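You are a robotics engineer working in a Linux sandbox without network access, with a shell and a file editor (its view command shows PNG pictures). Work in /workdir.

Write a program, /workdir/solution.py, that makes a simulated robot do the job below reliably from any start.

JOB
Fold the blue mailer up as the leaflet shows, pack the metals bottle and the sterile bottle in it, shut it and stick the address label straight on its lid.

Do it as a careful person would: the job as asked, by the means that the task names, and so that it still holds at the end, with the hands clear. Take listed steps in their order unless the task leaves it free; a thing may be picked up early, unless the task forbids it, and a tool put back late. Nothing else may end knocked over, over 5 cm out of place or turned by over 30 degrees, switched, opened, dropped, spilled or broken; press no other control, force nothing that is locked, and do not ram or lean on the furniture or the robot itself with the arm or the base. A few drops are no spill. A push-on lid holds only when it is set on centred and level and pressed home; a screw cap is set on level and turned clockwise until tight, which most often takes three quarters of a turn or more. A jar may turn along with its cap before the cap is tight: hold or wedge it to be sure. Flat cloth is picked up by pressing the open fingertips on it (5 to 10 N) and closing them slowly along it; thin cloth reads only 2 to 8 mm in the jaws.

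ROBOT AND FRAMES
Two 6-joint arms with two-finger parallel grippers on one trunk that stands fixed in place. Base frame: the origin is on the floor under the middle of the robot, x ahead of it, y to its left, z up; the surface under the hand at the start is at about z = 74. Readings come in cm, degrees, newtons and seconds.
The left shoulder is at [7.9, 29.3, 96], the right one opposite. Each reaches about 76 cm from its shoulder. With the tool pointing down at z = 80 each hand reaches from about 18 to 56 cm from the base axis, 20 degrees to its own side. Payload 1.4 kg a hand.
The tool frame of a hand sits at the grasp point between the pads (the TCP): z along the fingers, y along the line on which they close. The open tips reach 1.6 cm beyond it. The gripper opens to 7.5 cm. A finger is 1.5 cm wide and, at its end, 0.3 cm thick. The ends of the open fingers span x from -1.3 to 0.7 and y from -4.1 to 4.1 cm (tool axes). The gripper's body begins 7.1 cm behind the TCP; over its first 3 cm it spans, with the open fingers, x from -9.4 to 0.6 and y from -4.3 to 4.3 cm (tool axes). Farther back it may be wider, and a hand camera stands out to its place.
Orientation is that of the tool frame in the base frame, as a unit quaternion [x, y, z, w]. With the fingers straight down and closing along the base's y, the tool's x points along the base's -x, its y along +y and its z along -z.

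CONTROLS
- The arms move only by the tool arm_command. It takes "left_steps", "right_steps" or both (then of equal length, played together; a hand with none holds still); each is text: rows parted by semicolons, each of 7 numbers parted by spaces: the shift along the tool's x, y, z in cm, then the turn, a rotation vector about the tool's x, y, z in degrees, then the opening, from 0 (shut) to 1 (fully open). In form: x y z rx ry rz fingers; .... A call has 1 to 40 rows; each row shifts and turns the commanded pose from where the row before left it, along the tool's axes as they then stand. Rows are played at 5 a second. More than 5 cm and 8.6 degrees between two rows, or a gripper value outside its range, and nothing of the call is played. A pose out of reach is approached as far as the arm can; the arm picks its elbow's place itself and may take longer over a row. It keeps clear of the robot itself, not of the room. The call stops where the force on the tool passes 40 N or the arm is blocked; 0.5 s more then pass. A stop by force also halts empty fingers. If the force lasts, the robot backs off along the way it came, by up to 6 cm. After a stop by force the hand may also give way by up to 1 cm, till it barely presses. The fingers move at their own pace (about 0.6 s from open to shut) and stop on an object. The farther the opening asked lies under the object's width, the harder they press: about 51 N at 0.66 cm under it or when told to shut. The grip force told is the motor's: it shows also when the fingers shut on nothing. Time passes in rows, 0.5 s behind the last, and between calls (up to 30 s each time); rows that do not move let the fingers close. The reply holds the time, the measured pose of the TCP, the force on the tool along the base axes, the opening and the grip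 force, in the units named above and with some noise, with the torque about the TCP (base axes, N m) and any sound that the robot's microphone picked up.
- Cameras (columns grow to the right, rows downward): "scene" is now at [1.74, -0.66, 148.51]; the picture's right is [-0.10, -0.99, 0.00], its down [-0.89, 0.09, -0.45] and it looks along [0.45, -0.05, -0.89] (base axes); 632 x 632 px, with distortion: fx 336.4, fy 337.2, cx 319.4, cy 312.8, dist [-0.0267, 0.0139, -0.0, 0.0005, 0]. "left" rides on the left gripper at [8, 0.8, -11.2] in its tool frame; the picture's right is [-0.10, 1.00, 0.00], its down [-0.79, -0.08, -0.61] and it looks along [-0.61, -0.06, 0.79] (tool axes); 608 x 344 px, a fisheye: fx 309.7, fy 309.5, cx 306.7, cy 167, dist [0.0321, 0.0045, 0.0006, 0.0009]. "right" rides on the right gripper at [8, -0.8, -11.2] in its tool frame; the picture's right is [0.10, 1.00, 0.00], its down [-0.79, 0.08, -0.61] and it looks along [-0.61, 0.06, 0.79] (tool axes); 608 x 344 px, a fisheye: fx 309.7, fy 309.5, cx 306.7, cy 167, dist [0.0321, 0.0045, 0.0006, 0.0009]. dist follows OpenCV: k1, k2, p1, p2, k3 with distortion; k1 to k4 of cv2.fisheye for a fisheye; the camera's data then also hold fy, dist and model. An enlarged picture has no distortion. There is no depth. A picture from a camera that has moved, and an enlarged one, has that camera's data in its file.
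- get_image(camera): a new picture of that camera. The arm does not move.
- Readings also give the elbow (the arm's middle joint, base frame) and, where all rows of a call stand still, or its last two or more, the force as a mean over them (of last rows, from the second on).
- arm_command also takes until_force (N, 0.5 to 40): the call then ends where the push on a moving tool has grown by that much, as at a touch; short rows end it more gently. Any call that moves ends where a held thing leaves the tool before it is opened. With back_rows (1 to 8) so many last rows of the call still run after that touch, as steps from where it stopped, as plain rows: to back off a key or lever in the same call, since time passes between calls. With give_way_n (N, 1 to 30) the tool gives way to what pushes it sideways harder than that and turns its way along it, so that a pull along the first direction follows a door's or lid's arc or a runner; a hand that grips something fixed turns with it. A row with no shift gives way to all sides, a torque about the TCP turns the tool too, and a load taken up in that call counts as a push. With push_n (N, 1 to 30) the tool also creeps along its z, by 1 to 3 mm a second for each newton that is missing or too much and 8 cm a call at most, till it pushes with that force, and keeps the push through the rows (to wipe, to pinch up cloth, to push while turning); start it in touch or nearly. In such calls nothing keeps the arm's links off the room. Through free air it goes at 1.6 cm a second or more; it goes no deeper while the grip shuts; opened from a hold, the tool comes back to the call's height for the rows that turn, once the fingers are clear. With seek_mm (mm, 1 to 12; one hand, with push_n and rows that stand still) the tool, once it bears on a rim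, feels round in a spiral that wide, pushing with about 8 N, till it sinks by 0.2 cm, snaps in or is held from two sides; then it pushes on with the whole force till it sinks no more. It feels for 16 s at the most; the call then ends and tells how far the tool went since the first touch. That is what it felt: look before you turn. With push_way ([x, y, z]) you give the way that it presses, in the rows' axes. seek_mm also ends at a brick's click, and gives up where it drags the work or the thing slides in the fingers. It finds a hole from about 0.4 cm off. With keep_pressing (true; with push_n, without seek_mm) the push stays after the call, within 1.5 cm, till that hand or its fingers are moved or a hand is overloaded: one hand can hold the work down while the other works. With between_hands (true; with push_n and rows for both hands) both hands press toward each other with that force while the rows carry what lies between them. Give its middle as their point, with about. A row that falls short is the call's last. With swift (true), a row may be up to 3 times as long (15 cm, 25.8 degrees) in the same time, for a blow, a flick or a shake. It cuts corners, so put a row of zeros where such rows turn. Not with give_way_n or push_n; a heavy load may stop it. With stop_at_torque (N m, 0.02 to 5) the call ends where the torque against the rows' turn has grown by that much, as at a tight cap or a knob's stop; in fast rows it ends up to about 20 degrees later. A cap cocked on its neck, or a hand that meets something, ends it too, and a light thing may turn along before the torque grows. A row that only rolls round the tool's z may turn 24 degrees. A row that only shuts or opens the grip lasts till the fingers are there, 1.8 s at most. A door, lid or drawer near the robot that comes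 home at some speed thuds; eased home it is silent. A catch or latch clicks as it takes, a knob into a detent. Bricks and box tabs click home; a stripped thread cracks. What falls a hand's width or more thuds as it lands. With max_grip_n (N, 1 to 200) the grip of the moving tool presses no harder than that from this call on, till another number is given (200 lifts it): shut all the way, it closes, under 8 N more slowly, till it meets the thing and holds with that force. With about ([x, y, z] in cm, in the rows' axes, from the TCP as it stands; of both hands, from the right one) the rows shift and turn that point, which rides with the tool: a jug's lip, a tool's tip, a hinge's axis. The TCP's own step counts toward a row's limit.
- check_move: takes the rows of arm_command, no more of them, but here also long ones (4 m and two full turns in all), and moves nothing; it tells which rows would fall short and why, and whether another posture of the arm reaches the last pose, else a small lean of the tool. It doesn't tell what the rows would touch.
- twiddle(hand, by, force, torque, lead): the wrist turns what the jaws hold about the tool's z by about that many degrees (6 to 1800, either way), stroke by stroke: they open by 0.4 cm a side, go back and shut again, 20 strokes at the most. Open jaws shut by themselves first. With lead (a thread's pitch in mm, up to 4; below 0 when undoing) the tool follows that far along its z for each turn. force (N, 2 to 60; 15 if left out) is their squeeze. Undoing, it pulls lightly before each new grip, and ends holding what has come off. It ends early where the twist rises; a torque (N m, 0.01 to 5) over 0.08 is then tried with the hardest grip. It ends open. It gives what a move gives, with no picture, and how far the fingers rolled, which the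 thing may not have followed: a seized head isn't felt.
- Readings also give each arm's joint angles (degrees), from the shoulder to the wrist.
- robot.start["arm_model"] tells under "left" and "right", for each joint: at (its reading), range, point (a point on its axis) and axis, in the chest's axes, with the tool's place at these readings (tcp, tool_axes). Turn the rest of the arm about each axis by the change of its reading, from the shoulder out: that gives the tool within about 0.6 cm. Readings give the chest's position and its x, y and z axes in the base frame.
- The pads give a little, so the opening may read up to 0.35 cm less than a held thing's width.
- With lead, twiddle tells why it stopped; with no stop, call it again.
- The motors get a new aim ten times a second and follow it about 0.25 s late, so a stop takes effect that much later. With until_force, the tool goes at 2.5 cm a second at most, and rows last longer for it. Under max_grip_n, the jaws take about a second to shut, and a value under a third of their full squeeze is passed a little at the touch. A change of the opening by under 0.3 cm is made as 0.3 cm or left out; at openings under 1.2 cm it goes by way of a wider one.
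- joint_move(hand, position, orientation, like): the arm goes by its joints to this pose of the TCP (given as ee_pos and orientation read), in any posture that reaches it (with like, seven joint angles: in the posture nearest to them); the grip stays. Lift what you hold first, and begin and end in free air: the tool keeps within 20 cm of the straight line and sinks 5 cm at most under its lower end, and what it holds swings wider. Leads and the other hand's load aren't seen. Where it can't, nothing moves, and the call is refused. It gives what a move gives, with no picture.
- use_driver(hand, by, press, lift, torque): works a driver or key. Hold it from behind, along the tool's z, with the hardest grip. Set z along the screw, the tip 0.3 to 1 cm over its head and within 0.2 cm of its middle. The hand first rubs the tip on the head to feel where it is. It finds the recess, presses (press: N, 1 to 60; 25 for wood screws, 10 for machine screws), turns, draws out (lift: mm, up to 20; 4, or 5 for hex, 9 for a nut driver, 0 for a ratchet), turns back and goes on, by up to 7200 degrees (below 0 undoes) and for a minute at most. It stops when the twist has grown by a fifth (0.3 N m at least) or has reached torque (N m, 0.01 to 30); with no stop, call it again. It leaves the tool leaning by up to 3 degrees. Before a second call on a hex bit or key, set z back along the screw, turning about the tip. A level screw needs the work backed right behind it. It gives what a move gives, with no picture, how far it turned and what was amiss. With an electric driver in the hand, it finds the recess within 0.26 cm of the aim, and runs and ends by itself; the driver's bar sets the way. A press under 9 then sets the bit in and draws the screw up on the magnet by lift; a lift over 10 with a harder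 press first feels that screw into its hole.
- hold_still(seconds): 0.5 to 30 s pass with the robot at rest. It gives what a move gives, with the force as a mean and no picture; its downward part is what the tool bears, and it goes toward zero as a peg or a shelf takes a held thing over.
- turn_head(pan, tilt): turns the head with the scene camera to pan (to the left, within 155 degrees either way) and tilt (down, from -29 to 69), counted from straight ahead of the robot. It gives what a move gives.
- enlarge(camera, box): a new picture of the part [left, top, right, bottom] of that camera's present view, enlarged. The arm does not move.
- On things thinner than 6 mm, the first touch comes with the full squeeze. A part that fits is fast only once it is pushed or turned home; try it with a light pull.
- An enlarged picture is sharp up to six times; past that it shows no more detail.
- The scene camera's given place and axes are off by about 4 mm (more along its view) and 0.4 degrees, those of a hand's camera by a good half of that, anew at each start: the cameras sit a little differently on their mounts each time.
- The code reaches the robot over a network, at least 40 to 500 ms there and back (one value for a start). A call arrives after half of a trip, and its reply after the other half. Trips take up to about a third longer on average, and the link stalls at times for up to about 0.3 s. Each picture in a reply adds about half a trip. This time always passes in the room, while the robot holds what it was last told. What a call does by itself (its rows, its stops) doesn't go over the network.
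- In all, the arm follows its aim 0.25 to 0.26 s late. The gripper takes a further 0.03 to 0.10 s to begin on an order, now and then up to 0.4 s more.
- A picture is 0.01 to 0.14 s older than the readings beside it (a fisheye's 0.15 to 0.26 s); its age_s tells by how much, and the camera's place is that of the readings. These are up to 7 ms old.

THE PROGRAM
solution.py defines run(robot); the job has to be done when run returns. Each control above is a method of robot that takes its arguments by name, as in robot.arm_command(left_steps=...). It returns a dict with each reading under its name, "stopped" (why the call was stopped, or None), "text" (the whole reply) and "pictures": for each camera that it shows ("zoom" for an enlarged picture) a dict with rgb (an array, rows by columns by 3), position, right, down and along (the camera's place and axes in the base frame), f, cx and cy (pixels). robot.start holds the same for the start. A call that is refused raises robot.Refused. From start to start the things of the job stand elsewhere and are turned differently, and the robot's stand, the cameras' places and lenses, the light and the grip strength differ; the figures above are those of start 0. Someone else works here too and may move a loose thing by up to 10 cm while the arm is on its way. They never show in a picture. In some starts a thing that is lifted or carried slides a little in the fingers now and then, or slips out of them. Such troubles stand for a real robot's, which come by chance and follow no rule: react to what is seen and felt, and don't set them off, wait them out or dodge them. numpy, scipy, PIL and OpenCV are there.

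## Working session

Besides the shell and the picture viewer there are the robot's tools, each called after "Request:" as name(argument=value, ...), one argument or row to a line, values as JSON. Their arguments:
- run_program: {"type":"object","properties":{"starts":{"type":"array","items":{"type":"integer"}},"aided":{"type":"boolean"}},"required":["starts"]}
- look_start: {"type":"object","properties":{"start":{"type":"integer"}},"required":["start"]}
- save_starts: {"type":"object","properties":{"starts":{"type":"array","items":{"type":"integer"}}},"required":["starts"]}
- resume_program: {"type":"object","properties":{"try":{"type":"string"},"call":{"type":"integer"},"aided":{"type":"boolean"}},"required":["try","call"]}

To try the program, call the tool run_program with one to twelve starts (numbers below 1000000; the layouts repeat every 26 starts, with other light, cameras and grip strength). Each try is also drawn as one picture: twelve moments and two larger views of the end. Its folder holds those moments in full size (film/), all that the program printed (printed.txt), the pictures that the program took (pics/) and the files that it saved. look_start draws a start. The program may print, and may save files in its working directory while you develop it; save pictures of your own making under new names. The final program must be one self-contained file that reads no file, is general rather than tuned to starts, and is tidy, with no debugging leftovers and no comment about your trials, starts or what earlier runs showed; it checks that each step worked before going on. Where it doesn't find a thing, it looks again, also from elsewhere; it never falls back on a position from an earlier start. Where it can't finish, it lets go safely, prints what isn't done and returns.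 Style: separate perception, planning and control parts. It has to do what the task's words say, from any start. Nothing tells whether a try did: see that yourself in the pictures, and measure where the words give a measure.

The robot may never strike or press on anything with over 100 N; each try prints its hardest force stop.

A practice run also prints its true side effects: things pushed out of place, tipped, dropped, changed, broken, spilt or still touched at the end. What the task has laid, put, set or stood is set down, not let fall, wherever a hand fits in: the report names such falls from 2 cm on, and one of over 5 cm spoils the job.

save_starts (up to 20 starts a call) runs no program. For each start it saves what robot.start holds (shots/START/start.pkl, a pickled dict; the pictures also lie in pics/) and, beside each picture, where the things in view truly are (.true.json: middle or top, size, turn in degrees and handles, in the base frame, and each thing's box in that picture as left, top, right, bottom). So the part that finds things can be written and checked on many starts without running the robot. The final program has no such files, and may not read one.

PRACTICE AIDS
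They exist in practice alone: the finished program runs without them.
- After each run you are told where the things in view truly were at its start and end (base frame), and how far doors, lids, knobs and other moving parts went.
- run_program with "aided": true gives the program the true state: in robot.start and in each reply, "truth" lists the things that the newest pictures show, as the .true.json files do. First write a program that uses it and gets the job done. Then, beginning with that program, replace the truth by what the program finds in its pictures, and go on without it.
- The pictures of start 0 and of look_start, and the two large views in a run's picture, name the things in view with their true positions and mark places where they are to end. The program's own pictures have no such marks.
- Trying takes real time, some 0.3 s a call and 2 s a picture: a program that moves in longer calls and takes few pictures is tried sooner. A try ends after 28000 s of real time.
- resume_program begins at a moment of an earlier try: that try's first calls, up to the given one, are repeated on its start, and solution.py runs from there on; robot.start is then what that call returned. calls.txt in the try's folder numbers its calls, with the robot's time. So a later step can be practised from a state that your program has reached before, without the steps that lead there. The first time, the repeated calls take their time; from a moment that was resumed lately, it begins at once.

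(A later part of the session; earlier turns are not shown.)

```bash
cd /workdir && sed -n 1,420p p/30_planning.py
```

```text
# ======================================================================================================
# Planning
# ======================================================================================================

def standoff(axes, normal):
    """How far the middle of shut fingertips is from a plane that their corner touches."""
    return 0.6 * abs(axes[:, 0] @ normal) + 0.22 * abs(axes[:, 1] @ normal)


def across(hand, inward, forward=28.0):
    """Tool axes with the jaws' faces parallel to the side creases, leaning back from the lid."""
    return rot(Y, SIDE[hand] * inward) @ attitude(hand, 0, forward)


def by_finger(frame, place, axes, gap, toward, push=(0, 0, 0)):
    """An aim that puts one of the two fingertips, the one that lies farther along toward, at a place."""
    spread = axes[:, 1] * np.sign(axes[:, 1] @ toward)
    return frame.aim(place - spread * gap / 2, axes, gap, push)


def shifted(frame, hand, aim, shifts):
    """The aim at some shifts (u, v, w), with u counted toward the hand's own side."""
    return [aim.but(frame.way(SIDE[hand] * u, v, w)) for u, v, w in shifts]


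def rest_aim(hand, mailer):
    """A place beside and above the mailer where a hand waits."""
    return Frame(39, mailer.origin[1], FACING).aim((SIDE[hand] * 26, -6, 17), attitude(hand, 20, 10, 30))


def park_aim(hand, out=0.0):
    """A place where a hand hides nothing in the middle of the table from the head camera."""
    return Frame(25, 0, FACING).aim((SIDE[hand] * (40 + out), 0, 24 + out / 2), attitude(hand), JAW)


def sighting_aims(chain, hand, blank, balls):
    """Places over the blank, with attitudes like those of the work, from which the hand camera sees its outline."""
    keys = [(12, -5, 8, 40, 30, 35), (5, -6, 7, 28, 24, 88), (3, -1, 8, 10, 0, 90), (8, 4, 9, 0, -5, 15), (-6, 0, 8, 10, 28, 0),
            (4, 0, 7, 0, 30, -10), (10, 0, 7, 62, 20, 0), (8, 9, 8, 55, -8, 0), (10, 5, 8, 45, 40, -45)]
    frame = Frame(max(38.5, blank.origin[0]), blank.origin[1], FACING)
    for u, v, w, *lean in keys:
        aims = (within_reach(chain, frame.aim((SIDE[hand] * u, v, w + rise), attitude(hand, *lean), JAW)) for rise in (0, 3, 6))
        yield from itertools.islice((aim for aim in aims if clearance(chain, hand, aim, balls) > 3.5), 1)


# ---- Reach and room ----

HAND_CORNERS = np.array([(x, y, z) for x in (-9.4, 0.6) for y in (-4.5, 4.5) for z in (-8.7, -12)] + [(8, 0, -12.8)])
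SPARE = 5.0


def from_trunk(tcp, axes):
    """How far a hand keeps from the space before the trunk that the robot will not enter."""
    corners = tcp + (HAND_CORNERS + TIP * Z) @ axes.T
    return np.maximum(corners[:, 0] - 19.2, corners[:, 2] - 87.2).min()


def room(chain, aim):
    """By how many degrees the arm keeps from its limits at an aim; under SPARE where the hand is close to the trunk."""
    return min(SPARE + 4 * (from_trunk(aim.tcp, aim.axes) - 1.8), chain.closed_form(aim.tcp, aim.axes)[1])


LEANS = sorted([(pitch, 0, 0) for pitch in range(-24, 49, 2)]
               + [lean for lean in itertools.product(range(-16, 25, 8), range(-12, 13, 6), range(-10, 11, 5)) if any(lean[1:])],
               key=lambda lean: np.linalg.norm(np.multiply(lean, (1, 1.3, 1.3))))


def within_reach(chain, aim):
    """The aim, leaned about the fingertips as little as keeps the arm from its limits."""
    pitch = unit(np.cross(aim.tip - chain.points[0], Z))
    about = np.column_stack([pitch, np.cross(Z, pitch), Z])
    for lean in LEANS:
        leaned = Aim(aim.tip, turn_of(about @ lean) @ aim.axes, aim.gap, aim.push, aim.twist)
        if room(chain, leaned) >= SPARE:
            return leaned
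    raise Trouble(f'{aim.tip.round()} is out of reach')


def swing(chain, start, end):
    """Aims along a straight line on which the tool turns as it would in a move by the joints."""
    a, b = (chain.closed_form(aim.tcp, aim.axes)[0] for aim in (start, end))
    count = int(max(np.abs(b - a)[3:].max() / 15, np.linalg.norm(end.tip - start.tip) / 3.4)) + 1
    straight = np.abs(b - a)[3:].max() < 50
    between = [start.toward(end, part) if straight else
               Aim(start.tip + part * (end.tip - start.tip), chain.pose(a + part * (b - a))[1], start.toward(end, part).gap)
               for part in np.arange(1, count) / count]
    return between + [end]


def arm_balls(chain, aim, hand):
    """Balls (x, y, z, radius) that cover the forearm, the wrist, the gripper's motor and its camera."""
    _, _, joints, axes = chain.links(chain.closed_form(aim.tcp, aim.axes)[0])
    camera = np.array([8, -0.8 * SIDE[hand], -12.8])
    on_tool = [(-4.4, 0, -14, 3.6), (-4.4, 0, -16.6, 3.6), (-4.4, 0, -19, 3.6), (*camera, 2.1), (5, 0, -13.9, 1), (2, 0, -15, 1)]
    balls = [(*(aim.tip + aim.axes @ ball[:3]), ball[3]) for ball in np.array(on_tool)]
    wrist = np.array(balls[1][:3])
    out = axes[4] * np.sign(np.cross(axes[4], wrist - joints[3]) @ np.cross(Z, wrist - joints[0]))
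    balls += [(*(wrist + out * length), 3.4) for length in (2.7, 5.5)]
    balls += [(*(wrist + part * (joints[3] - wrist)), 3.6) for part in (0.33, 0.67, 1)]
    return np.array(balls + [(*(joints[3] + part * (joints[2] - joints[3])), 4) for part in np.arange(1, 9) / 8])


def gripper_points(aim):
    outline = [(x, y * (4.5 if depth > 8 else aim.gap / 2 + 0.25 * depth), -depth)
               for depth in (0, 3, 6, 8.7, 12) for y in (-1, 1) for x in np.linspace(0.6, max(-9.4, -0.6 - 0.93 * depth), 3)]
    return aim.tip + np.array(outline) @ aim.axes.T


def clearance(chain, hand, aim, balls):
    """How far a hand and its forearm keep from some balls."""
    if not len(balls):
        return np.inf
    points, radii = balls[:, :3], balls[:, 3]
    x, y, z = ((points - aim.tip) @ aim.axes).T
    half_width = np.minimum(4.5, aim.gap / 2 + np.maximum(0.22 - 0.177 * z, -0.41 - 0.387 * z) + 4.5 * (z < -8.7))
    gripper = np.max([x - 0.6, (0.93 * z - 0.6 - x) * 0.73, -9.4 - x, abs(y) - half_width, z, -12 - z], 0)
    arm = arm_balls(chain, aim, hand)
    return min((gripper - radii).min(), (cdist(arm[:, :3], points) - radii - arm[:, 3:]).min())


def distance(points, balls):
    return (cdist(points, balls[:, :3]) - balls[:, 3]).min(initial=np.inf)


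def bottle_balls(bottle):
    return bottle.balls(grid([0], (-1.8, 0, 1.8), [1.5]), 2.1)


def card_balls(mailer, above=0.0):
    points = mailer.cloud()
    points = points[points[:, 2] >= TABLE + above]
    return np.c_[points, np.zeros(len(points))]


class Bench:
    """The table's near edge, and what stands on the table besides the mailer."""

    def __init__(self):
        self.edge, self.leaflet, self.feeder, self.bottles = 20.0, np.zeros((0, 3)), None, {}

    def fixed(self):
        """Balls that cover the things which have to stay where they are."""
        balls = [np.c_[self.leaflet + (1.2 + 0.3 * w, 0, w), np.full(len(self.leaflet), 1.2)] for w in (0, 4, 8, 12, 16, 20)]
        if self.feeder is not None:
            balls.append(self.feeder.balls(grid(np.linspace(-4.8, 4.8, 5), np.linspace(-0.2, 9, 5), (0, 3.2, 6.3)), 1.4))
        return np.vstack(balls)

    def loose(self, without=None):
        return np.vstack([np.zeros((0, 4))] + [bottle_balls(bottle) for name, bottle in self.bottles.items() if name != without])

    def balls(self, without=None):
        return np.vstack([self.fixed(), self.loose(without)])


class Surroundings:
    """What one arm has to keep clear of: the table, the other arm and some balls."""

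    def __init__(self, chain, hand, other_chain, other_aim, balls):
        self.chain, self.hand = chain, hand
        gripper = gripper_points(other_aim)
        self.balls = np.vstack([balls, np.c_[gripper, np.zeros(len(gripper))],
                                arm_balls(other_chain, other_aim, OTHER[hand]) + (0, 0, 0, 2)])

    def clearance(self, aim):
        if room(self.chain, aim) < 0:
            return -5.0
        arm = arm_balls(self.chain, aim, self.hand)
        lowest = min((arm[:, 2] - arm[:, 3]).min(), gripper_points(aim)[:, 2].min())
        return min(lowest - TABLE, clearance(self.chain, self.hand, aim, self.balls))

    def route(self, start, end, wanted=2.5):
        """Aims for a short way from start to end that keeps clear; near its ends it only has to gain room."""
        side, chain = SIDE[self.hand], self.chain
        shifts = np.array([(0, 0, 0), (0, 0, 6), (0, -5, 6), (7, 0, 4), (7, -5, 8), (0, -8, 11), (0, 0, 14), (13, -5, 12),
                           (13, 3, 6), (6, -8, 18)]) * (side, 1, 1) @ rot(Z, -90).T
        limits = [(aim.tip, min(wanted, self.clearance(aim)) - 0.3) for aim in (start, end)]

        def lack(aims):
            worst = 0.0
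            for aim in aims:
                need = min(wanted, *(least + 0.2 * np.linalg.norm(aim.tip - tip) for tip, least in limits))
                worst = max(worst, need - self.clearance(aim))
            return worst

        def stations(aim):
            found = []
            for shift in [*shifts, -8 * aim.axes[:, 2]]:
                try:
                    station = within_reach(chain, aim.but(shift))
                except Trouble:
                    continue
                found.append((station, lack(swing(chain, aim, station)), np.linalg.norm(shift)))
            return found

        pairs = sorted(itertools.product(stations(start), stations(end)),
                       key=lambda pair: 30 * max(pair[0][1], pair[1][1]) + pair[0][2] + pair[1][2]
                       + np.linalg.norm(pair[0][0].tip - pair[1][0].tip))
        least, best = np.inf, [end]
        for (a, lack_a, _), (b, lack_b, _) in pairs:
            if max(lack_a, lack_b) < least:
                middle = swing(chain, a, b)
                worst = max(lack_a, lack_b, lack(middle))
                if worst < least:
                    least, best = worst, [a, *middle, end]
                if worst <= 0:
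                    break
        return best


def best_place(chains, mailer, bench, needs, from_edge=6.0, ample=9.0):
    """Where the mailer is best moved to for a step, and what that costs.

    Needs holds each hand's aims in that step; ample is the room that the arms should have there.
    """
    card, fixed, loose = mailer.cloud()[::3], bench.fixed(), bench.loose()

    def shift_cost(shift):
        ahead = mailer.origin[0] + shift[0] - bench.edge
        return ((4 + 0.2 * np.linalg.norm(shift)) * shift.any() + 30 * max(0, from_edge - ahead) + 1.5 * max(0, 8 - ahead)
                + 10 * max(0, 1.5 - distance(card + shift, fixed)) + 3 * (distance(card + shift, loose) < 1.5))

    def cost(shift, total, limit):
        for hand, aims in needs.items():
            aims = [aim.but(shift, push=aim.push) for aim in aims]
            total += max(0, ample - min(room(chains[hand], aim) for aim in aims)) ** 2 / 10
            total += sum(max(0, -aim.push[2] - chains[hand].most_press(aim)) for aim in aims if aim.push[2] < -15)
            if total < limit:
                total += 6 * max(0, 2 - min(clearance(chains[hand], hand, aim, fixed) for aim in aims)) ** 1.5
        return total

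    shifts = np.vstack([np.zeros(3), grid(np.arange(30, 50), np.arange(-14, 23, 2), [TABLE]) - mailer.origin])
    least, best = np.inf, None
    for first, shift in sorted(((shift_cost(shift), shift) for shift in shifts), key=lambda pair: pair[0]):
        total = cost(shift, first, least) if first < least else first
        if total < least:
            least, best = total, shift
    return mailer.moved(*(mailer.origin + best)[:2], mailer.yaw), least


# ---- Sliding the mailer ----

MIDDLE = np.array([0, 4.0, 0])
PRESS_SPOTS = np.array([spot for spot in grid(np.arange(-16.5, 17, 3), np.arange(-7, 23, 2.9))
                        if (panel_at(spot + 2.7 * np.array([(cos(a), sin(a)) for a in range(15, 360, 30)])) >= 0).sum() > 10])


def in_the_way(chains, bottle, card, needs):
    """Whether a bottle is too near to some points of card, or to the aims that the hands need."""
    balls = bottle_balls(bottle)
    return distance(card, balls) < 1.0 or any(clearance(chains[hand], hand, aim, balls) < 1.5
                                              for hand, aims in needs.items() for aim in aims)


def dragging(aims, press):
    """Aims for fingertips that press on card and drag it along, with the force that this takes."""
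    return [aim.but(push=0.5 * press * (aim.tip - before.tip) / max(0.3, np.linalg.norm(aim.tip - before.tip)) - press * Z)
            for before, aim in zip(aims, aims[1:])]


def straight_path(start, middle, turn):
    """Poses of the mailer on a straight slide that takes its middle to a point and turns it about that."""
    first = start.world(MIDDLE)
    count = int(max(np.linalg.norm(middle - first) / 2, abs(turn) / 8)) + 1
    return [start.moved(*(first + part * (middle - first) - rot(Z, start.yaw + part * turn) @ MIDDLE)[:2], start.yaw + part * turn)
            for part in np.linspace(0, 1, count + 1)]


def turning_path(start, goal, bench):
    """Poses of the flat blank on a short way to a goal that keeps it on the table and clear of what stands there."""
    rim = np.c_[np.vstack([points[::4] for points in SCATTER.values()]), np.zeros(sum(len(p[::4]) for p in SCATTER.values()))]
    fixed, loose = bench.fixed(), bench.loose()
    fixed = fixed[fixed[:, 2] < TABLE + 1]
    end, turn = goal.world(MIDDLE), wrap(goal.yaw - start.yaw)
    turns = [turn] + [turn - np.copysign(360, turn)] * bool(abs(turn) > 110)
    paths = [straight_path(start, end, turn) for turn in turns]
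    for turn, via, share in itertools.product(turns, grid(range(34, 55, 4), range(-6, 23, 4), [TABLE]), (0, 0.5, 1)):
        first = straight_path(start, via, share * turn)
        paths.append(first + straight_path(first[-1], end, (1 - share) * turn)[1:])

    def cost(path):
        cards = [pose.world(rim) for pose in path]
        return len(path) + 3 * (distance(np.vstack(cards[::2]), loose) < 1.5) + sum(
            3 * max(0, 1.5 - distance(card, fixed)) + 2 * max(0, bench.edge + 10 - pose.world(MIDDLE)[0])
            for pose, card in zip(path, cards))

    least, best = np.inf, None
    for path in sorted(paths, key=len):
        total = cost(path) if len(path) < least else np.inf
        if total < least:
            least, best = total, path
    return best


def turning_stroke(chains, path, bench):
    """Aims with which a fingertip of each hand, pressed on the flat blank, takes it farthest along a path."""
    places = np.array([pose.world(np.c_[PRESS_SPOTS, np.full(len(PRESS_SPOTS), CARD + 0.35)]) for pose in path])
    axes, fixed = {hand: rot(Z, FACING) @ attitude(hand, 22, 15, 60) for hand in HANDS}, bench.fixed()

    def steps(hand, tips):
        def fits(aim):
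            return (aim.tip[0] > bench.edge + 1.5 and room(chains[hand], aim) > 8
                    and clearance(chains[hand], hand, aim, fixed) > 1)
        return len(list(itertools.takewhile(fits, (Aim(tip, axes[hand], 0) for tip in tips))))

    left, right = (np.array([steps(hand, tips) for tips in places.transpose(1, 0, 2)]) for hand in HANDS)
    abreast = np.cumprod(places[:, :, None, 1] - places[:, None, :, 1] > 12, axis=0).sum(0)
    span = cdist(PRESS_SPOTS, PRESS_SPOTS)
    counts = np.minimum(np.minimum(left[:, None], right), abreast) * (span > 17)
    pair = np.unravel_index((counts - abs(span - 24) / 20).argmax(), counts.shape)
    if counts[pair] < 2:
        raise Trouble('the hands cannot get at the blank to turn it')
    return {hand: [Aim(tip, axes[hand], 0) for tip in places[:counts[pair], spot]] for hand, spot in zip(HANDS, pair)}


PIN_APPROACH = [(0, -3, 10), (0, -0.5, 4), (0, 0, 1)]
OPEN_APPROACH = [(4, -1, 11), (0, 0, 1)]
TIPPED_APPROACH = [(0, 2.5, 15), (0, 2.2, 5), (0, 0.7, 2.5), (0, 0, 1)]


def base_pin(mailer, hand, out=4.6, gap=5.5, lean=0.0, forward=28.0):
    """Fingertips standing on the base, clear of raised walls."""
    axes = across(hand, lean, forward)
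    return mailer.aim((SIDE[hand] * out, -0.5, CARD + standoff(axes, Z)), axes, gap)


def at_side_wall(mailer, hand, off=0.0, force=0.0):
    """Shut fingers so far off the outside of a side wall, or pressing on it."""
    return mailer.aim((SIDE[hand] * (9.9 + off), 0, 2.4), across(hand, 25, 20), 0, -SIDE[hand] * force * X)


def on_front_wall(mailer, hand, gap=0.0, tilt=0.0):
    """Jaws astride the front wall; a tilt lifts the mailer's far end, about the crease on the hand's own side."""
    pivot, turn = SIDE[hand] * 9.58 * X, rot(Y, SIDE[hand] * tilt)
    return mailer.aim(pivot + turn @ ((SIDE[hand] * 4.5, -5.3, 2.7) - pivot), turn @ attitude(hand, 28, 0, 90), gap)


def towing_hand(chains, path, balls):
    """The hand that best takes the mailer along a path by its front wall."""
    def ease(hand):
        aims = [on_front_wall(pose, hand) for pose in path]
        return min(min(room(chains[hand], aim), 6 * clearance(chains[hand], hand, aim, balls)) for aim in aims)
    angles = path[0].angles
    return max(HANDS, key=lambda hand: ease(hand) - 20 * (angles[hand + ' outer'] > 30 and angles[hand + ' top'] < 80))


def sliding_stroke(path):
    """Aims with which fingertips, pressed on the base, take the mailer along a path."""
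    if abs(path[-1].yaw - path[0].yaw) < 1:
        hand = 'left' if path[0].origin[1] + path[-1].origin[1] > 0 else 'right'
        return {hand: [flat_pin(0, 0, 2, 22)(pose, hand) for pose in path]}
    return {hand: [base_pin(pose, hand, 6.0, 0, 13, 14) for pose in path] for hand in HANDS}


def flat_pin(u, v, gap, lean, heading=0.0):
    """Gives the function that stands two fingertips on a flat panel; u is counted toward the hand's own side."""
    def pin(mailer, hand):
        axes = rot(Z, -SIDE[hand] * heading) @ attitude(hand, lean, 0, 90)
        return mailer.aim((SIDE[hand] * u, v, CARD + standoff(axes, Z)), axes, gap)
    return pin


# ---- Folding ----

def rest_after(angle):
    """The angle to which a crease springs back after it was bent so far."""
    return max(0.0, 0.55 * angle - 3.7)


SHUT_FINGERS = np.array([(x, side * (0.22 + 0.177 * depth), -depth) for depth in np.arange(0, 3.01, 0.05)
                         for x in (0.6, -0.6 - 0.93 * depth) for side in (-1, 1)])


def behind_panel(state, name, spot, axes):
    """Where shut fingertips are, level with a flat spot of a panel, when the fingers touch it from outside."""
    _, _, away, outline = PANELS[name]
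    turn = state.frame(name)[0]
    points = SHUT_FINGERS @ axes.T @ turn
    under = points[:, :2] @ away <= max(0.1, *(np.array(outline) - spot) @ away)
    return state.on(name, *spot, -CARD / 2 - points[under, 2].max())


def crease_torque(name, angle, rest):
    """N cm that bend a crease on from its rest: it springs as far as it was bent before, and then it yields."""
    _, crease, away, outline = PANELS[name]
    points = np.array(outline)
    length = np.ptp(points[np.abs((points - crease) @ away) < 0.05] @ (away[1], away[0]))
    return 0.013 * length * (18 + 0.35 * angle) * np.clip((angle - rest) / max(12, 0.82 * rest + 6.7), 0, 1)


@dataclasses.dataclass
class Fold:
    """How shut fingers push a panel round its crease while the other hand, at its pin, holds the mailer down.

    Each key holds the panel's angle, the flat place (u, v) that is touched, and the tool's attitude. Before and after
    are shifts from the first and the last aim. Each u is counted toward the pushing hand's own side.
    """

    panel: str
    keys: list
    before: list
    after: list
    pin: object = base_pin
    force: float = 24
    lead: int = 3
    speed: float = 1.2
    braced: bool = False

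    def name(self, hand):
        return self.panel if self.panel in PANELS else f'{hand} {self.panel}'

    def in_reach(self, chain, mailer, hand):
        """This fold, with the least change of each key's attitude that keeps the arm from its limits."""
        changes = sorted(itertools.product((0, -8, 8, -16), range(-15, 31, 5), (0, -15, 15)),
                         key=lambda change: np.linalg.norm(np.multiply(change, (1, 1, 0.6))))
        name, keys = self.name(hand), []
        for angle, u, v, *lean in self.keys:
            place = mailer.folded({name: angle}).on(name, SIDE[hand] * u, v, -0.6)
            change = max(changes, key=lambda c: min(8, room(chain, mailer.aim(place, attitude(hand, *np.add(lean, c))))))
```

```bash
cd /workdir && sed -n 420,802p p/30_planning.py
```

```text
            change = max(changes, key=lambda c: min(8, room(chain, mailer.aim(place, attitude(hand, *np.add(lean, c))))))
            keys.append((angle, u, v, *np.add(lean, change)))
        return dataclasses.replace(self, keys=keys)

    def aims(self, mailer, hand):
        """Aims that lead to the panel, push it round, let it come back gently, and lead away."""
        name, keys = self.name(hand), np.array(self.keys, float)
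        _, crease, away, _ = PANELS[name]
        now, last = mailer.angles[name], keys[-1, 0]

        def aim(angle, torque):
            u, v, *lean = [np.interp(angle, keys[:, 0], column) for column in keys[:, 1:].T]
            state, axes, spot = mailer.folded({name: angle}), attitude(hand, *lean), np.array([SIDE[hand] * u, v])
            place = behind_panel(state, name, spot, axes)
            place[2] = max(place[2], standoff(axes, Z) + 0.35)
            return mailer.aim(place, axes, 0, torque / ((spot - crease) @ away) * state.normal(name))

        rest, binding = max(rest_after(last), now), 18 * (name in ('front', 'back'))
        forth = [aim(a, crease_torque(name, a, now) + np.interp(a, (126, 148), (0, binding)))
                 for a in np.r_[np.arange(min(keys[0, 0], now - 3), last - 2, 6), last]]
        back = [aim(a, 0.7 * crease_torque(name, a, rest)) for a in np.arange(last - 6, min(rest - 8, last - 7), -6)]
        return shifted(mailer, hand, forth[0], self.before), forth, back, shifted(mailer, hand, back[-1], self.after)

    def needs(self, mailer, hand):
        before, forth, _, after = self.aims(mailer.resting_on('base'), hand)
        return {hand: [before[-1], *forth[::5], forth[-1], after[-1]],
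                OTHER[hand]: [self.pin(mailer, OTHER[hand]).but(push=-self.force * Z)]}


BACK_UP = Fold('back', [(8, 11.3, 16, 55, 15, 0), (30, 10, 15.5, 55, 10, 0), (50, 8, 14.5, 55, 0, 0), (80, 7, 12, 58, -10, 0),
                        (108, 6.5, 10.5, 55, -10, 0)],
               [(4, 0, 8), (4, 0, 0)], [(2, 1, -0.5), (10, 1, 0)], flat_pin(1, -2.3, 4.5, 38, 20), 20, 2, 1)
FRONT_OVER = Fold('front', [(8, 5.5, -10.1, 20, 25, 90), (45, 5.5, -9.6, 25, 25, 90), (72, 5.5, -9.2, 30, 24, 88),
                            (96, 5.5, -8.5, 32, 18, 85), (130, 5.5, -8.5, 35, 5, 80), (164, 5.5, -8.9, 35, 0, 75)],
                  [(0, -1.8, 9), (0, -1.8, 1), (0, -1.8, 0)], [(0, -1.5, 0), (3, -1.5, 8)], flat_pin(3, 2.2, 4, 35), 20, 2, 0.8)
BACK_OVER = Fold('back', [(44, 7.5, 14.5, 55, 0, 0), (80, 6.5, 13, 58, -10, 0), (110, 6.5, 11.5, 55, -10, 0),
                          (134, 6.5, 9.6, 50, -10, 0), (154, 6.5, 9.2, 45, -10, 0)],
                 [(8, 0, 8), (8, 0, 0)], [(2, 1, 0), (11, 1, 3)], flat_pin(16.2, 0, 7.5, 38), 30, 2, 1)
BACK_EAR = Fold('back ear', [(-38, 13.4, 7.2, 50, 10, 0), (0, 13, 7.2, 50, 5, 0), (35, 13, 7.2, 50, 5, -15),
                             (70, 13, 7.2, 50, 20, -30), (105, 13, 7.2, 50, 40, -45), (150, 13, 7.2, 42, 50, -60)],
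                [(7, 0, 10), (4, 0, 2)], [(3, 0, 2), (8, 0, 9)])
FRONT_EAR = Fold('front ear', [(-50, 13, -7.4, 20, 25, 50), (0, 13, -7.4, 25, 30, 45), (35, 13, -7.4, 32, 32, 45),
                               (70, 13, -7.4, 40, 30, 35), (105, 13, -7.4, 45, 22, 40), (150, 13, -7.5, 46, 8, 58)],
                 [(0, -3, 10), (-0.5, -2.2, 0.5)], [(3, 0, 2), (8, 0, 9)])
TUCK = Fold('tuck', [(-30, -1, 23.7, 55, -10, 0), (40, -1, 23.7, 55, -10, 0), (80, -1, 23.5, 52, -5, 0), (110, -1, 23.2, 48, 4, 0)],
            [(4, 2, 5), (0, 0, 0)], [(4, 1, 5)], lead=4, braced=True)


FRONT_ON_TABLE = 11.9


class Prising:
    """Lifts the edge of a flat flap: one finger stands just behind its crease, the other takes the edge up."""

    def __init__(self, mailer, hand, flap):
        side = SIDE[hand]
        self.mailer, self.hand = mailer, hand
        crease, self.outward, self.width, self.upright, behind, squeeze, self.press, self.grip = {
            'front': ((side * 2.8, -5.3, 0), -Y, 5.0, attitude(hand, 10, 0, 90), 1.4, 0.5, 26, 16),
            'back': ((side * 11.0, 5.3, 0), Y, 4.8, attitude(hand, 0, 0, 90), 1.4, 0.5, 24, 14),
            'back ear': ((side * 9.35, 7.3, 0), side * X, 4.95, attitude(hand, 0, 20, 0), 1.2, 0.7, 20, 12),
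        }[flap]
        self.foot = crease - behind * self.outward + Z * (CARD + standoff(self.upright, Z))
        self.span, self.shut = self.width + behind, self.width - squeeze

    def aim(self, tilt, spread=0.0, height=0.0, press=0.0, gap=None, load=0.5):
        """Spread is the room between the edge and the outer finger; load is that finger's share of the press."""
        lift, span = rot(np.cross(self.outward, Z), tilt), self.span + spread
        aim = self.mailer.aim(self.foot + height * Z + lift @ self.outward * span / 2, lift @ self.upright,
                              span if gap is None else gap, -press * Z)
        aim.twist = np.cross(self.mailer.axes @ lift @ self.outward * span * (load - 0.5), aim.push)
        return aim

    def needs(self, top):
        return {self.hand: [self.aim(-1, 0.6), self.aim(top / 2), self.aim(top)]}


class SideWall:
    """Rolls one side wall over its ears and locks it, with the hand of that side.

    The other hand holds the mailer by its front wall, and tilts it to let the fingers under the flat flap.
    """

    TILT = 9

    def __init__(self, mailer, hand):
        self.mailer, self.hand, self.side = mailer, hand, SIDE[hand]

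    def _leading(self, keys):
        """Each key holds the place (u, v, w) of the finger that leads the flap, the lean, the gap and the push."""
        return [by_finger(self.mailer, (self.side * u, v, w), across(self.hand, lean, np.interp(lean, (0, 68), (28, 22))), gap,
                          -self.side * X, (-self.side * inward, 0, up)) for u, v, w, lean, gap, inward, up in keys]

    def wedge(self):
        """Shut fingers go under the flap and push the outer wall up against the ears."""
        keys = [(23, 1.4, 0, 0), (17.2, 1.3, 0, 0), (16.2, 1.3, 0.6, 0.4), (15.2, 1.3, 0.8, 0.6), (14.3, 1.5, 1.5, 1.5),
                (13.5, 2, 1.5, 1.5), (12.6, 2.6, 1, 1), (11.6, 3.3, 1.2, 0.7), (10.7, 3.8, 1.4, 0.3)]
        return self._leading([(u, 0.5, w, 58, 0, inward, up) for u, w, inward, up in keys])

    def roll(self):
        """The leading finger bears close to the two top creases and draws away from them, so that both get bent."""
        return self._leading([(14, 0.5, 6.9, 56, 4.5, 0, 0), (10.6, 0.3, 6.5, 56, 3, 1, 0), (9.5, 0, 6.6, 56, 3.4, 2, 0),
                              (8.5, -0.3, 6.7, 56, 3.8, 3, -1), (7.6, -0.6, 6.3, 56, 4.2, 2, -2), (7, -1, 5.2, 42, 3.9, 2, -3),
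                              (7, -1, 3.7, 26, 3.35, 1, -3), (7.6, -1, 2.6, 13, 2.45, 1, -3), (8.4, -1, 2, -3, 1.6, 0.5, -3)])

    def rocked(self, lean, twist=0.0):
        """Shut jaws on the doubled wall. Leaned out they draw the inner wall up; leaned in they draw its tabs down."""
        axes = across(self.hand, lean)
        aim = self.mailer.aim(np.array([self.side * 9.3, -1.7, 3.3]) + 1.5 * axes[:, 2], axes, 0, -12 * Z)
        aim.twist = self.mailer.way(0, self.side * twist, 0)
        return aim

    def needs(self):
        other = OTHER[self.hand]
        return {self.hand: self.wedge()[::3] + self.roll()[::2] + [self.rocked(-18).but(-2 * X)],
                other: [on_front_wall(self.mailer, other, 0, tilt) for tilt in (0, self.TILT)]}


def astride_lid(mailer, hand, out, before, gap, push=(0, 0, 0)):
    """Jaws that come from the side; the front fingertip is so far out from the wing's crease and before the lid."""
    lean = mailer.angles['back'] + mailer.angles['lid'] - 90
    place = mailer.on('lid', SIDE[hand] * (8.76 + out), 16, before)
    axes = rot(X, lean) @ attitude(hand, np.interp(out, (-1, 2), (72, 62)), 0, 90)
    return by_finger(mailer, place, axes, gap, -Y, push)


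def beside_lid(mailer, hand):
    """Where open jaws are just clear of a flat wing, on their way to the lid."""
    return astride_lid(mailer, hand, 5, 3, 6).but(3 * Z)


def wing_wrap(mailer, hand, radius=2.2):
    """Aims on which the front finger takes a wing round its crease till the jaws could pinch it to the lid."""
    aims = [astride_lid(mailer, hand, 2.4, -behind, 5.5) for behind in (3.4, 2.7, 2, 1.4, 0.7)]
    for angle in range(0, 141, 14):
        normal = mailer.folded({hand + ' wing': angle}).normal(hand + ' wing')
        force = crease_torque(hand + ' wing', angle, 0) / np.interp(angle, (30, 80), (radius, 1.3 * radius))
        gap = np.interp(angle, (100, 140), (5.5, 2.6))
        aims.append(astride_lid(mailer, hand, radius * cos(angle), radius * sin(angle), gap, force * normal))
    return aims


def lid_flap_needs(mailer, hand):
    """The aims for the two wings, and for the tuck flap if this hand folds it."""
    needs = {each: [beside_lid(mailer, each), *wing_wrap(mailer, each)[::5]] for each in HANDS}
    return needs | {hand: needs[hand] + TUCK.needs(mailer, hand)[hand]}


def side_view(mailer, hand):
    """A place from which the hand's camera looks along the lid's crease."""
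    return mailer.aim((SIDE[hand] * 22, 0, 17), attitude(hand, 54, 0, 90), JAW)


BACKSTOP_APPROACH = [(8, 3, 3), (0, 1, 1.2), (0, 0, 1)]


def backstop(mailer, hand):
    """Open jaws flat against the back wall, with the lower fingertip standing on the table."""
    return by_finger(mailer, (SIDE[hand] * 3.5, 6.0, 0.25), attitude(hand, 60), 5, -Z)


class Shutting:
    """The fingertips straddle the tuck flap's crease, lead the flap in behind the front wall and press the lid home."""

    ALONG = 4.3
    LEAN = 30

    def __init__(self, mailer, hand):
        self.mailer, self.hand, self.u = mailer, hand, -SIDE[hand] * self.ALONG
        self.lid, self.tuck = mailer.angles['lid'] + mailer.angles['back'] - 90, min(66, mailer.angles['tuck'])

    def _state(self, lid, tuck):
        return self.mailer.folded({'lid': lid + 90 - self.mailer.angles['back'], 'tuck': tuck})

    def _straddling(self, lid, tuck, front_off=0.0, rear_off=0.0, share=0.0):
        """The fingers are so far off the tuck flap and the lid; the hand gives a share of the push that bends the flap."""
        state = self._state(lid, tuck)
        front, normal = state.on('tuck', self.u, 23.4, -0.2 - front_off), state.normal('lid')
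        levers = [np.cross(X, front - state.on(name, *PANELS[name][1]))[1:] for name in ('lid', 'tuck')]
        torques = [crease_torque(name, state.angles[name], self.mailer.angles[name]) for name in ('lid', 'tuck')]
        back, up = np.linalg.solve(levers, torques)
        tilt = max(np.interp(lid, (0, 45), (20, 10)), lid - 42)
        rear = state.on('lid', self.u, 17, -0.2 - rear_off)
        gap = np.clip((rear - front) @ normal / (rot(X, tilt) @ Y @ normal), 2.5, 5.5)
        return by_finger(self.mailer, front, attitude(self.hand, self.LEAN, tilt, 90), gap, -Y, (0, share * back, up))

    def bending(self):
        """With the jaws close about the tuck flap's crease, the fingers have the lever to bend the lid for the first time."""
        def aim(lid, off=0.0, load=0.0):
            state = self._state(lid, self.tuck + 8 * load)
            push = load * np.array([0, -np.interp(lid, (0, 25), (1, 0)), -np.interp(lid, (0, 25, 60), (4.5, 3, 1.5))])
            return by_finger(self.mailer, state.on('tuck', 0, 22.3, -0.3 - off), attitude(self.hand, self.LEAN, 0, 90), 3, -Y, push)

        forth = [aim(lid, 0, 1) for lid in np.linspace(self.lid + 4, 64, 8)]
        back = [aim(52, 0, 0.5), aim(40), aim(30, 1), aim(30, 1).but(5 * Z)]
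        return [aim(self.lid, 1.5).but(4 * Z), aim(self.lid, 1.5)], forth, back

    def approach(self):
        near = self._straddling(self.lid, self.tuck, 2, 1)
        return [near.but(3 * Z), near]

    def leading(self):
        """Stretches of aims: the front finger bends the tuck flap, the jaws take it and the lid as a wedge and bring it down."""
        lid, tuck = self.lid, self.tuck
        keys = np.array([(lid, tuck, 0, 1, 1), (max(20, lid + 2), tuck + 6, 0, 1, 1), (max(42, lid + 2), tuck + 14, 0, 1, 1),
                         (48, 85, 0, 1, 0.9), (50, 100, 0, 0.5, 0.8), (52, 120, 0, 0, 0.5),
                         (59, 120, 0, 0, 0.1), (66, 120, 0, 0, 0), (73, 120, 0, 0, 0)])
        return [[self._straddling(*key) for key in np.linspace(a, b, 4)[1:]] for a, b in zip(keys, keys[1:])]

    def pressing(self):
        """The rear finger stays on the lid while the front one lets the tuck flap go."""
        keys = [(74, 13, 3.8, 2.5), (78, 3, 5.5, 4), (85, 2, 7.5, 6), (90, 0, 7.5, 7), (91, 0, 7.5, 10)]
        return [by_finger(self.mailer, self._state(lid, 90).on('lid', self.u, 17.3, -0.3), attitude(self.hand, self.LEAN, tilt, 90),
                          gap, Y, -down * Z) for lid, tilt, gap, down in keys]

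    def needs(self):
        other = OTHER[self.hand]
        stop = backstop(self.mailer, other)
        return {self.hand: self.approach() + [aims[-1] for aims in self.leading()[1::2]] + self.pressing()[-1:],
                other: [stop, *shifted(self.mailer, other, stop, [(5, 2, 2)])]}


# ---- Bottles and label ----

def bottle_grip(bottle, hand, lean, end=0.0, askew=0.0, tilt=0.0):
    """Open jaws about a lying bottle, leaning toward one of its ends; they may be askew and tilted across it."""
    axes = rot(Z, end + askew) @ rot(Y, tilt) @ attitude(hand, 0, lean)
    return bottle.aim(np.array([0, 0.3 if end else -0.7, 2.1 + 2.5 * abs(sin(tilt))]) + TIP * axes[:, 2], axes, 7.0)


class Carry:
    """How a hand takes a bottle to a goal: the grip, and the way as shifts from the goal, each with the hand's least lean."""

    def __init__(self, hand, grip, goal, way):
        self.hand, self.grip, self.goal, self.way = hand, grip, goal, way

    def taking(self, bottle):
        aim = bottle_grip(bottle, self.hand, *self.grip)
        return [aim.but(-9 * aim.axes[:, 2]), aim.but(2 * Z - 2.5 * aim.axes[:, 2]), aim]

    def setting(self):
        lean, end, _, tilt = self.grip
        return [bottle_grip(self.goal, self.hand, max(lean, least), end).but(shift + 2.5 * abs(sin(tilt)) * Z, gap=0)
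                for shift, least in self.way]


def plan_carry(chain, hand, bottle, goals, leans, balls):
    """The plainest grip with which a bottle can be taken to the first possible of some goals; None if there is none.

    Each goal is a frame for the bottle with the way that leads to it.
    """
    grips = sorted(itertools.product(leans, (0, 180), (0, -15, 15, -30, 30), (0, -12, 12, -24, 24)),
                   key=lambda grip: abs(grip[0] - leans[0]) / 3 + abs(grip[2]) + 2 * abs(grip[3]))

    def in_reach(aims):
        return all(room(chain, aim) > SPARE for aim in aims)

    for grip in grips:
        taking = Carry(hand, grip, None, None).taking(bottle)
        if in_reach(taking) and all(clearance(chain, hand, aim, balls) > 0.6 for aim in taking):
            for goal, way in goals:
                carry = Carry(hand, grip, goal, way)
                if in_reach(carry.setting()):
                    return carry
    return None


LOWERING = (4.3, 0.8, 0)


def spots_aside(hand, bottle, bench, others, card, suits):
    """Goals for a bottle that are clear of some points of card and that suit it, the best first."""
    spots = grid(np.arange(max(33, bench.edge + 7), 56, 3), -SIDE[hand] * np.arange(36, 53, 4), [TABLE])
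    spots = [spot for spot in spots if distance([spot], others) > 7 and cdist([spot], card).min() > 7]
    spots.sort(key=lambda spot: abs(spot[0] - 44) / 2 - abs(spot[1]) + 0.1 * np.linalg.norm(spot - bottle.origin))
    frames = (Frame(*spot[:2], yaw) for spot in spots for yaw in (-90, 90, -60, 120, -120, 60))
    return [(frame, [(height * Z, 0) for height in LOWERING]) for frame in itertools.islice(filter(suits, frames), 24)]


def spots_inside(mailer, hand, u):
    """Goals for a bottle in the mailer, either way round.

    The way leads over the side wall, before the lid's wing; the hand leans back to pass the tuck flap.
    """
    side = SIDE[hand]
    way = [(side * 20 - u, -5, 4.3, 0), (side * 15 - u, -5, 6.6, 0), (0, -4.6, 6.8, 0),
           (0, -0.4, 6.8, 49), (0, 0, 3, 49), (0, 0, CARD, 0)]
    return [(Frame(*mailer.world((u, 0.3, 0))[:2], mailer.yaw + turn), [(mailer.way(*shift), lean) for *shift, lean in way])
            for turn in (0, 180)]


def is_inside(mailer, bottle):
    u, v, _ = mailer.local(bottle.origin)
    return mailer.angles['front'] > 70 and abs(u) < 8 and abs(v) < 4


ASIDE_LEANS = (15, 0, 30, 45)
PACKING_LEANS = (40, 34)
SLOT = 2.9


def packing_needs(mailer, hand):
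    return [aim for u in (-SLOT, SLOT)
            for aim in Carry(hand, (PACKING_LEANS[0], 0, 0, 0), *spots_inside(mailer, hand, u)[0]).setting()[::2]]


class LabelGrip:
    """A pinch on the label's free end by its faces, with the hand's camera on its outer side.

    The jaws lie in a plane through that end, which rises toward the hand by the pitch and is twisted about the
    label's length. In this plane the fingers are turned by the heading.
    """

    DEPTH = 1.4
    DROOP = 6.0

    def __init__(self, hand, heading, pitch, twist=0.0):
        side = SIDE[hand]
        self.hand, self.heading, self.pitch = hand, heading, pitch
        self.along = rot(X, -pitch) @ Y
        self.axes = (rot(X, -pitch) @ rot(Y, side * twist) @ rot(Z, side * heading)
                     @ np.column_stack([side * X, -side * Z, Y]))

    def at(self, frame, place, gap=0.0):
        """The aim that has the lower fingertip at a place; the frame's v runs along the label from its free end."""
        return by_finger(frame, np.asarray(place, float) - 0.15 * self.along, self.axes, gap, -Z)

    def taking(self, label):
        under = np.array([0, -4, FEEDER_TOP]) + self.DEPTH * self.along
        held = np.array([0, -1.65, FEEDER_TOP]) - (2.35 - self.DEPTH) * self.along
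        return [self.at(label, under - (0, 3, 0.1), 3.6), self.at(label, under - (0, 0.1, 0.1), 3.6),
                self.at(label, (under + held) / 2 + (0, 0, 0.1), 1.7), self.at(label, held)]

    def peeling(self, label):
        return [self.at(label, (0, self.DEPTH - 4 + 0.45 * rise, FEEDER_TOP + rise)) for rise in (1, 6, 9)]

    def hovering(self, place):
        """Where the label's middle hangs at the first aim for laying it: its frame, its height and its slope."""
        slope = self.pitch + self.DROOP
        middle = np.array([0, 4, LID_TOP + 4]) - (8 - self.DEPTH) * self.along + (4 - self.DEPTH) * rot(X, -slope) @ Y
        return Frame(*place.world(middle)[:2], place.yaw), middle[2], slope

    def laying(self, place):
        """Aims that set the label's far edge on the lid and then lower the held end."""
        edge, free = np.array([0, 4, LID_TOP]), 8 - self.DEPTH
        touch = edge - free * self.along
        slopes = np.linspace(self.pitch, 5, 5)[1:]
        down = [edge - free * rot(X, -slope) @ Y + (0, 0.005 * (self.pitch - slope), 0) for slope in slopes]
        return [self.at(place, point) for point in [touch + 4 * Z, touch + 0.6 * Z, touch, *down]]

    def leaving(self, place):
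        """Aims that open the jaws, draw the lower finger from under the label and lift the hand."""
        return [self.at(place, (0, v, LID_TOP + w), 2.2) for v, w in ((-2.6, 0.5), (-6.2, 0.5), (-6.4, 6))]


def label_grip(chain, hand, label):
    """The plainest grip with which a hand can take the label off its feeder."""
    def cost(angles):
        grip = LabelGrip(hand, *angles)
        aims = grip.taking(label)[:2] + grip.peeling(label)[-1:]
        strain = max(0, 10 - min(room(chain, aim) for aim in aims))
        return strain ** 2 + np.linalg.norm((np.array(angles) - (-10, 35, 0)) * (1, 0.6, 1.5))

    return LabelGrip(hand, *min(grid(range(-40, 31, 5), range(15, 61, 5), range(-20, 31, 5)), key=cost))


def label_place(mailer):
    return Frame(*mailer.world(LABEL_PLACE * X)[:2], mailer.yaw)


def laying_needs(mailer, grip):
    other = OTHER[grip.hand]
    place = label_place(mailer)
    return {grip.hand: grip.laying(place)[::3] + grip.leaving(place)[1:], other: [on_label(mailer, other, v) for v in (3.2, -3.2)]}


LABEL_APPROACH = [(2, 1, 7), (0, 0, 1)]


def on_label(mailer, hand, v):
    """Nearly shut fingertips on the middle line of the label's place."""
    axes = attitude(hand, 22, 0, 90)
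    return mailer.aim((LABEL_PLACE, v, LID_TOP + standoff(axes, Z)), axes, 0.6)
```

```bash
cd /workdir && cat dl.sh; ls runs | tail -20; tail -22 runs/131_start214*/calls.txt | cut -c1-330
```

```text
#!/bin/bash
# dl.sh run first last [keep-regex] : per-call lines, squeezed; only angles that match the regex
python3 - "$@" <<'P'
import sys,re
run,a,b=sys.argv[1],int(sys.argv[2]),int(sys.argv[3]); keep=sys.argv[4] if len(sys.argv)>4 else '.'; aim=len(sys.argv)>5
on=False
for l in open(f'runs/{run}/log.txt'):
    m=re.match(r' {3}(\d+) ',l)
    if m: on=a<=int(m[1])<=b
    if not on: continue
    l=re.sub(r' +',' ',l.rstrip()).replace('[ ','[').replace('. ',' ').replace('.]',']').replace(' ]',']')
    if l.startswith(' aim'):
        if aim: print('   '+(l if sys.argv[5]=='2' else l.split(' q ')[0]))
        continue
    if m: l=re.sub(r' (\w+)=(-?\d+\??)',lambda k:k[0] if re.fullmatch(keep,k[1]) else '',l)
    print(l[:200])
P
130_start126
130_start127
130_start129
130_start133
130_start144
131_start208
131_start209
131_start210
131_start211
131_start212
131_start213
131_start214
131_start215
131_start216
131_start217
131_start218
131_start219
132_start209
132_start214
132_start216
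665 1449.9 s arm_command
666 1452.7 s arm_command
667 1457.9 s arm_command
668 1458.1 s enlarge
669 1460.3 s arm_command
670 1462.2 s arm_command
671 1463.3 s arm_command
672 1464.5 s arm_command
673 1466.4 s arm_command
674 1469.5 s arm_command
675 1471.3 s arm_command
676 1474.7 s arm_command
677 1475.6 s joint_move
678 1477.1 s arm_command
679 1478.0 s joint_move
680 1479.9 s arm_command
681 1480.8 s joint_move
682 1482.6 s arm_command
683 1484.3 s arm_command
684 1486.8 s arm_command
685 1493.3 s arm_command
686 1498.9 s arm_command
```

```bash
cd /workdir && cat p/10_geometry.py | sed -n 1,400p | grep -n "def \|^class \|^[A-Z_]* =" ; cat dev*.py 2>/dev/null | head -5; ls; cat b.sh r.sh
```

```text
24:TABLE = 74.0
25:HANDS = ('left', 'right')
26:SIDE = {'left': -1, 'right': 1}
27:OTHER = {'left': 'right', 'right': 'left'}
28:TIP = 1.6
29:JAW = 7.5
32:class Trouble(Exception):
36:def unit(v):
41:def sin(degrees):
45:def cos(degrees):
49:def wrap(degrees, period=360.0):
53:def rot(axis, degrees):
59:def turn_of(rotvec):
63:def rotvec_of(matrix):
67:def angle_about(axis, a, b):
72:def attitude(hand, inward=0.0, forward=0.0, roll=0.0):
83:def _mirrored(half):
87:def _panel_table():
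117:def _scatter(outline, step=1.0):
126:def _flat_picture():
133:def panel_at(flat_points):
139:def lineage(name):
144:PANELS = _panel_table()
145:FLAT_PICTURE = _flat_picture()
146:SCATTER = {name: _scatter(panel[3]) for name, panel in PANELS.items()}
147:CARD = 0.16
148:BOTTLE = 3.4
149:FEEDER_TOP = 7.5
150:LID_TOP = 5.1
151:LABEL_PLACE = 2.0
152:FACING = -90.0
155:def grid(*ranges):
159:class Frame:
162:    def __init__(self, x, y, yaw):
168:    def pose(self):
171:    def near(self, other, shift, turn):
174:    def way(self, *direction):
177:    def world(self, place):
180:    def local(self, point):
183:    def aim(self, place, axes, gap=None, push=(0, 0, 0)):
186:    def balls(self, places, radius):
191:class Mailer(Frame):
194:    def __init__(self, x, y, yaw, angles=None):
199:    def folded(self, angles):
202:    def moved(self, x, y, yaw):
205:    def resting_on(self, name):
210:    def frame(self, name):
220:    def on(self, name, u, v, inside=0.0):
225:    def normal(self, name):
228:    def placed(self, name, flat_points):
233:    def outline(self, name):
236:    def first_hit(self, eye, points):
248:    def cloud(self):
252:class Chain:
259:    def __init__(self, start, hand):
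273:    def links(self, q):
284:    def pose(self, q):
287:    def jacobian(self, q):
291:    def closed_form(self, p, r):
319:    def most_press(self, aim):
325:    def load(self, q):
336:    def solve(self, p, r, q):
350:class Errors:
361:    def __init__(self, values=USUAL):
366:    def slack(self, load, sense):
370:class Aim:
376:    def __init__(self, tip, axes, gap=None, push=(0, 0, 0), twist=(0, 0, 0)):
381:    def tcp(self):
384:    def but(self, shift=(0, 0, 0), gap=None, push=(0, 0, 0)):
388:    def with_gap(self, gap):
391:    def against(self, other):
395:    def toward(self, other, part):
396:        def mix(name):


# ---- dev harness ----
import re,pickle,json,time,traceback
np.set_printoptions(precision=1,suppress=True,linewidth=190)
D.pkl
__pycache__
a.txt
b.sh
b.txt
cal.txt
calres.pkl
chk.py
dev.py
devtools.py
dj.sh
dl.sh
dt.sh
e.py
e1.py
e118.py
e119.py
e119b.py
e120.py
e128.py
e2.py
e3.py
e4.py
e5.py
e6.py
e7.py
ed.py
exp
full.sh
geo.py
lay.py
ld.py
lg.sh
lk.py
m.py
mont.py
near.py
off.py
p
p_109
p_115
p_117
p_120
p_124
p_127
p_130
p_131
p_old
pics
r.sh
rect.py
runs
self.pkl
sheet.py
shots
snaps.py
solution.py
src
start0
t1.py
t10.py
t11.py
t12.py
t13.py
t14.py
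t15.py
t16.py
t17.py
t18.py
t19.py
t2.py
t20.py
t21.py
t22.py
t23.py
t24.py
t25.py
t26.py
t27.py
t28.py
t3.py
t30.py
t31.py
t32.py
t33.py
t4.py
t40.py
t41.py
t42.py
t43.py
t44.py
t45.py
t46.py
t5.py
t50.py
t51.py
t52.py
t53.py
t54.py
t55.py
t56.py
t57.py
t58.py
t6.py
t60.py
t61.py
t62.py
t7.py
t70.py
t8.py
t9.py
v
v.png
#!/bin/bash
cat p/[0-9]*.py dev.py "$@" > solution.py; python3 -m py_compile solution.py; date
#!/bin/bash
# r.sh first last [run call] [python lines run before play]
S=None; [ -n "$3" ] && S=$(sed 's/null/None/g' $(ls -d runs/$3*|head -1)/state$(printf %04d $4).json)
printf 'S=%s\ndef run(robot):\n    global LOUD,DETAIL\n    j=begin(robot,S); b=j.body\n    %s\n    j.play(%s,%s)\n' "$S" "${5:-pass}" $1 $2 > exp/_r.py; ./b.sh exp/_r.py
```

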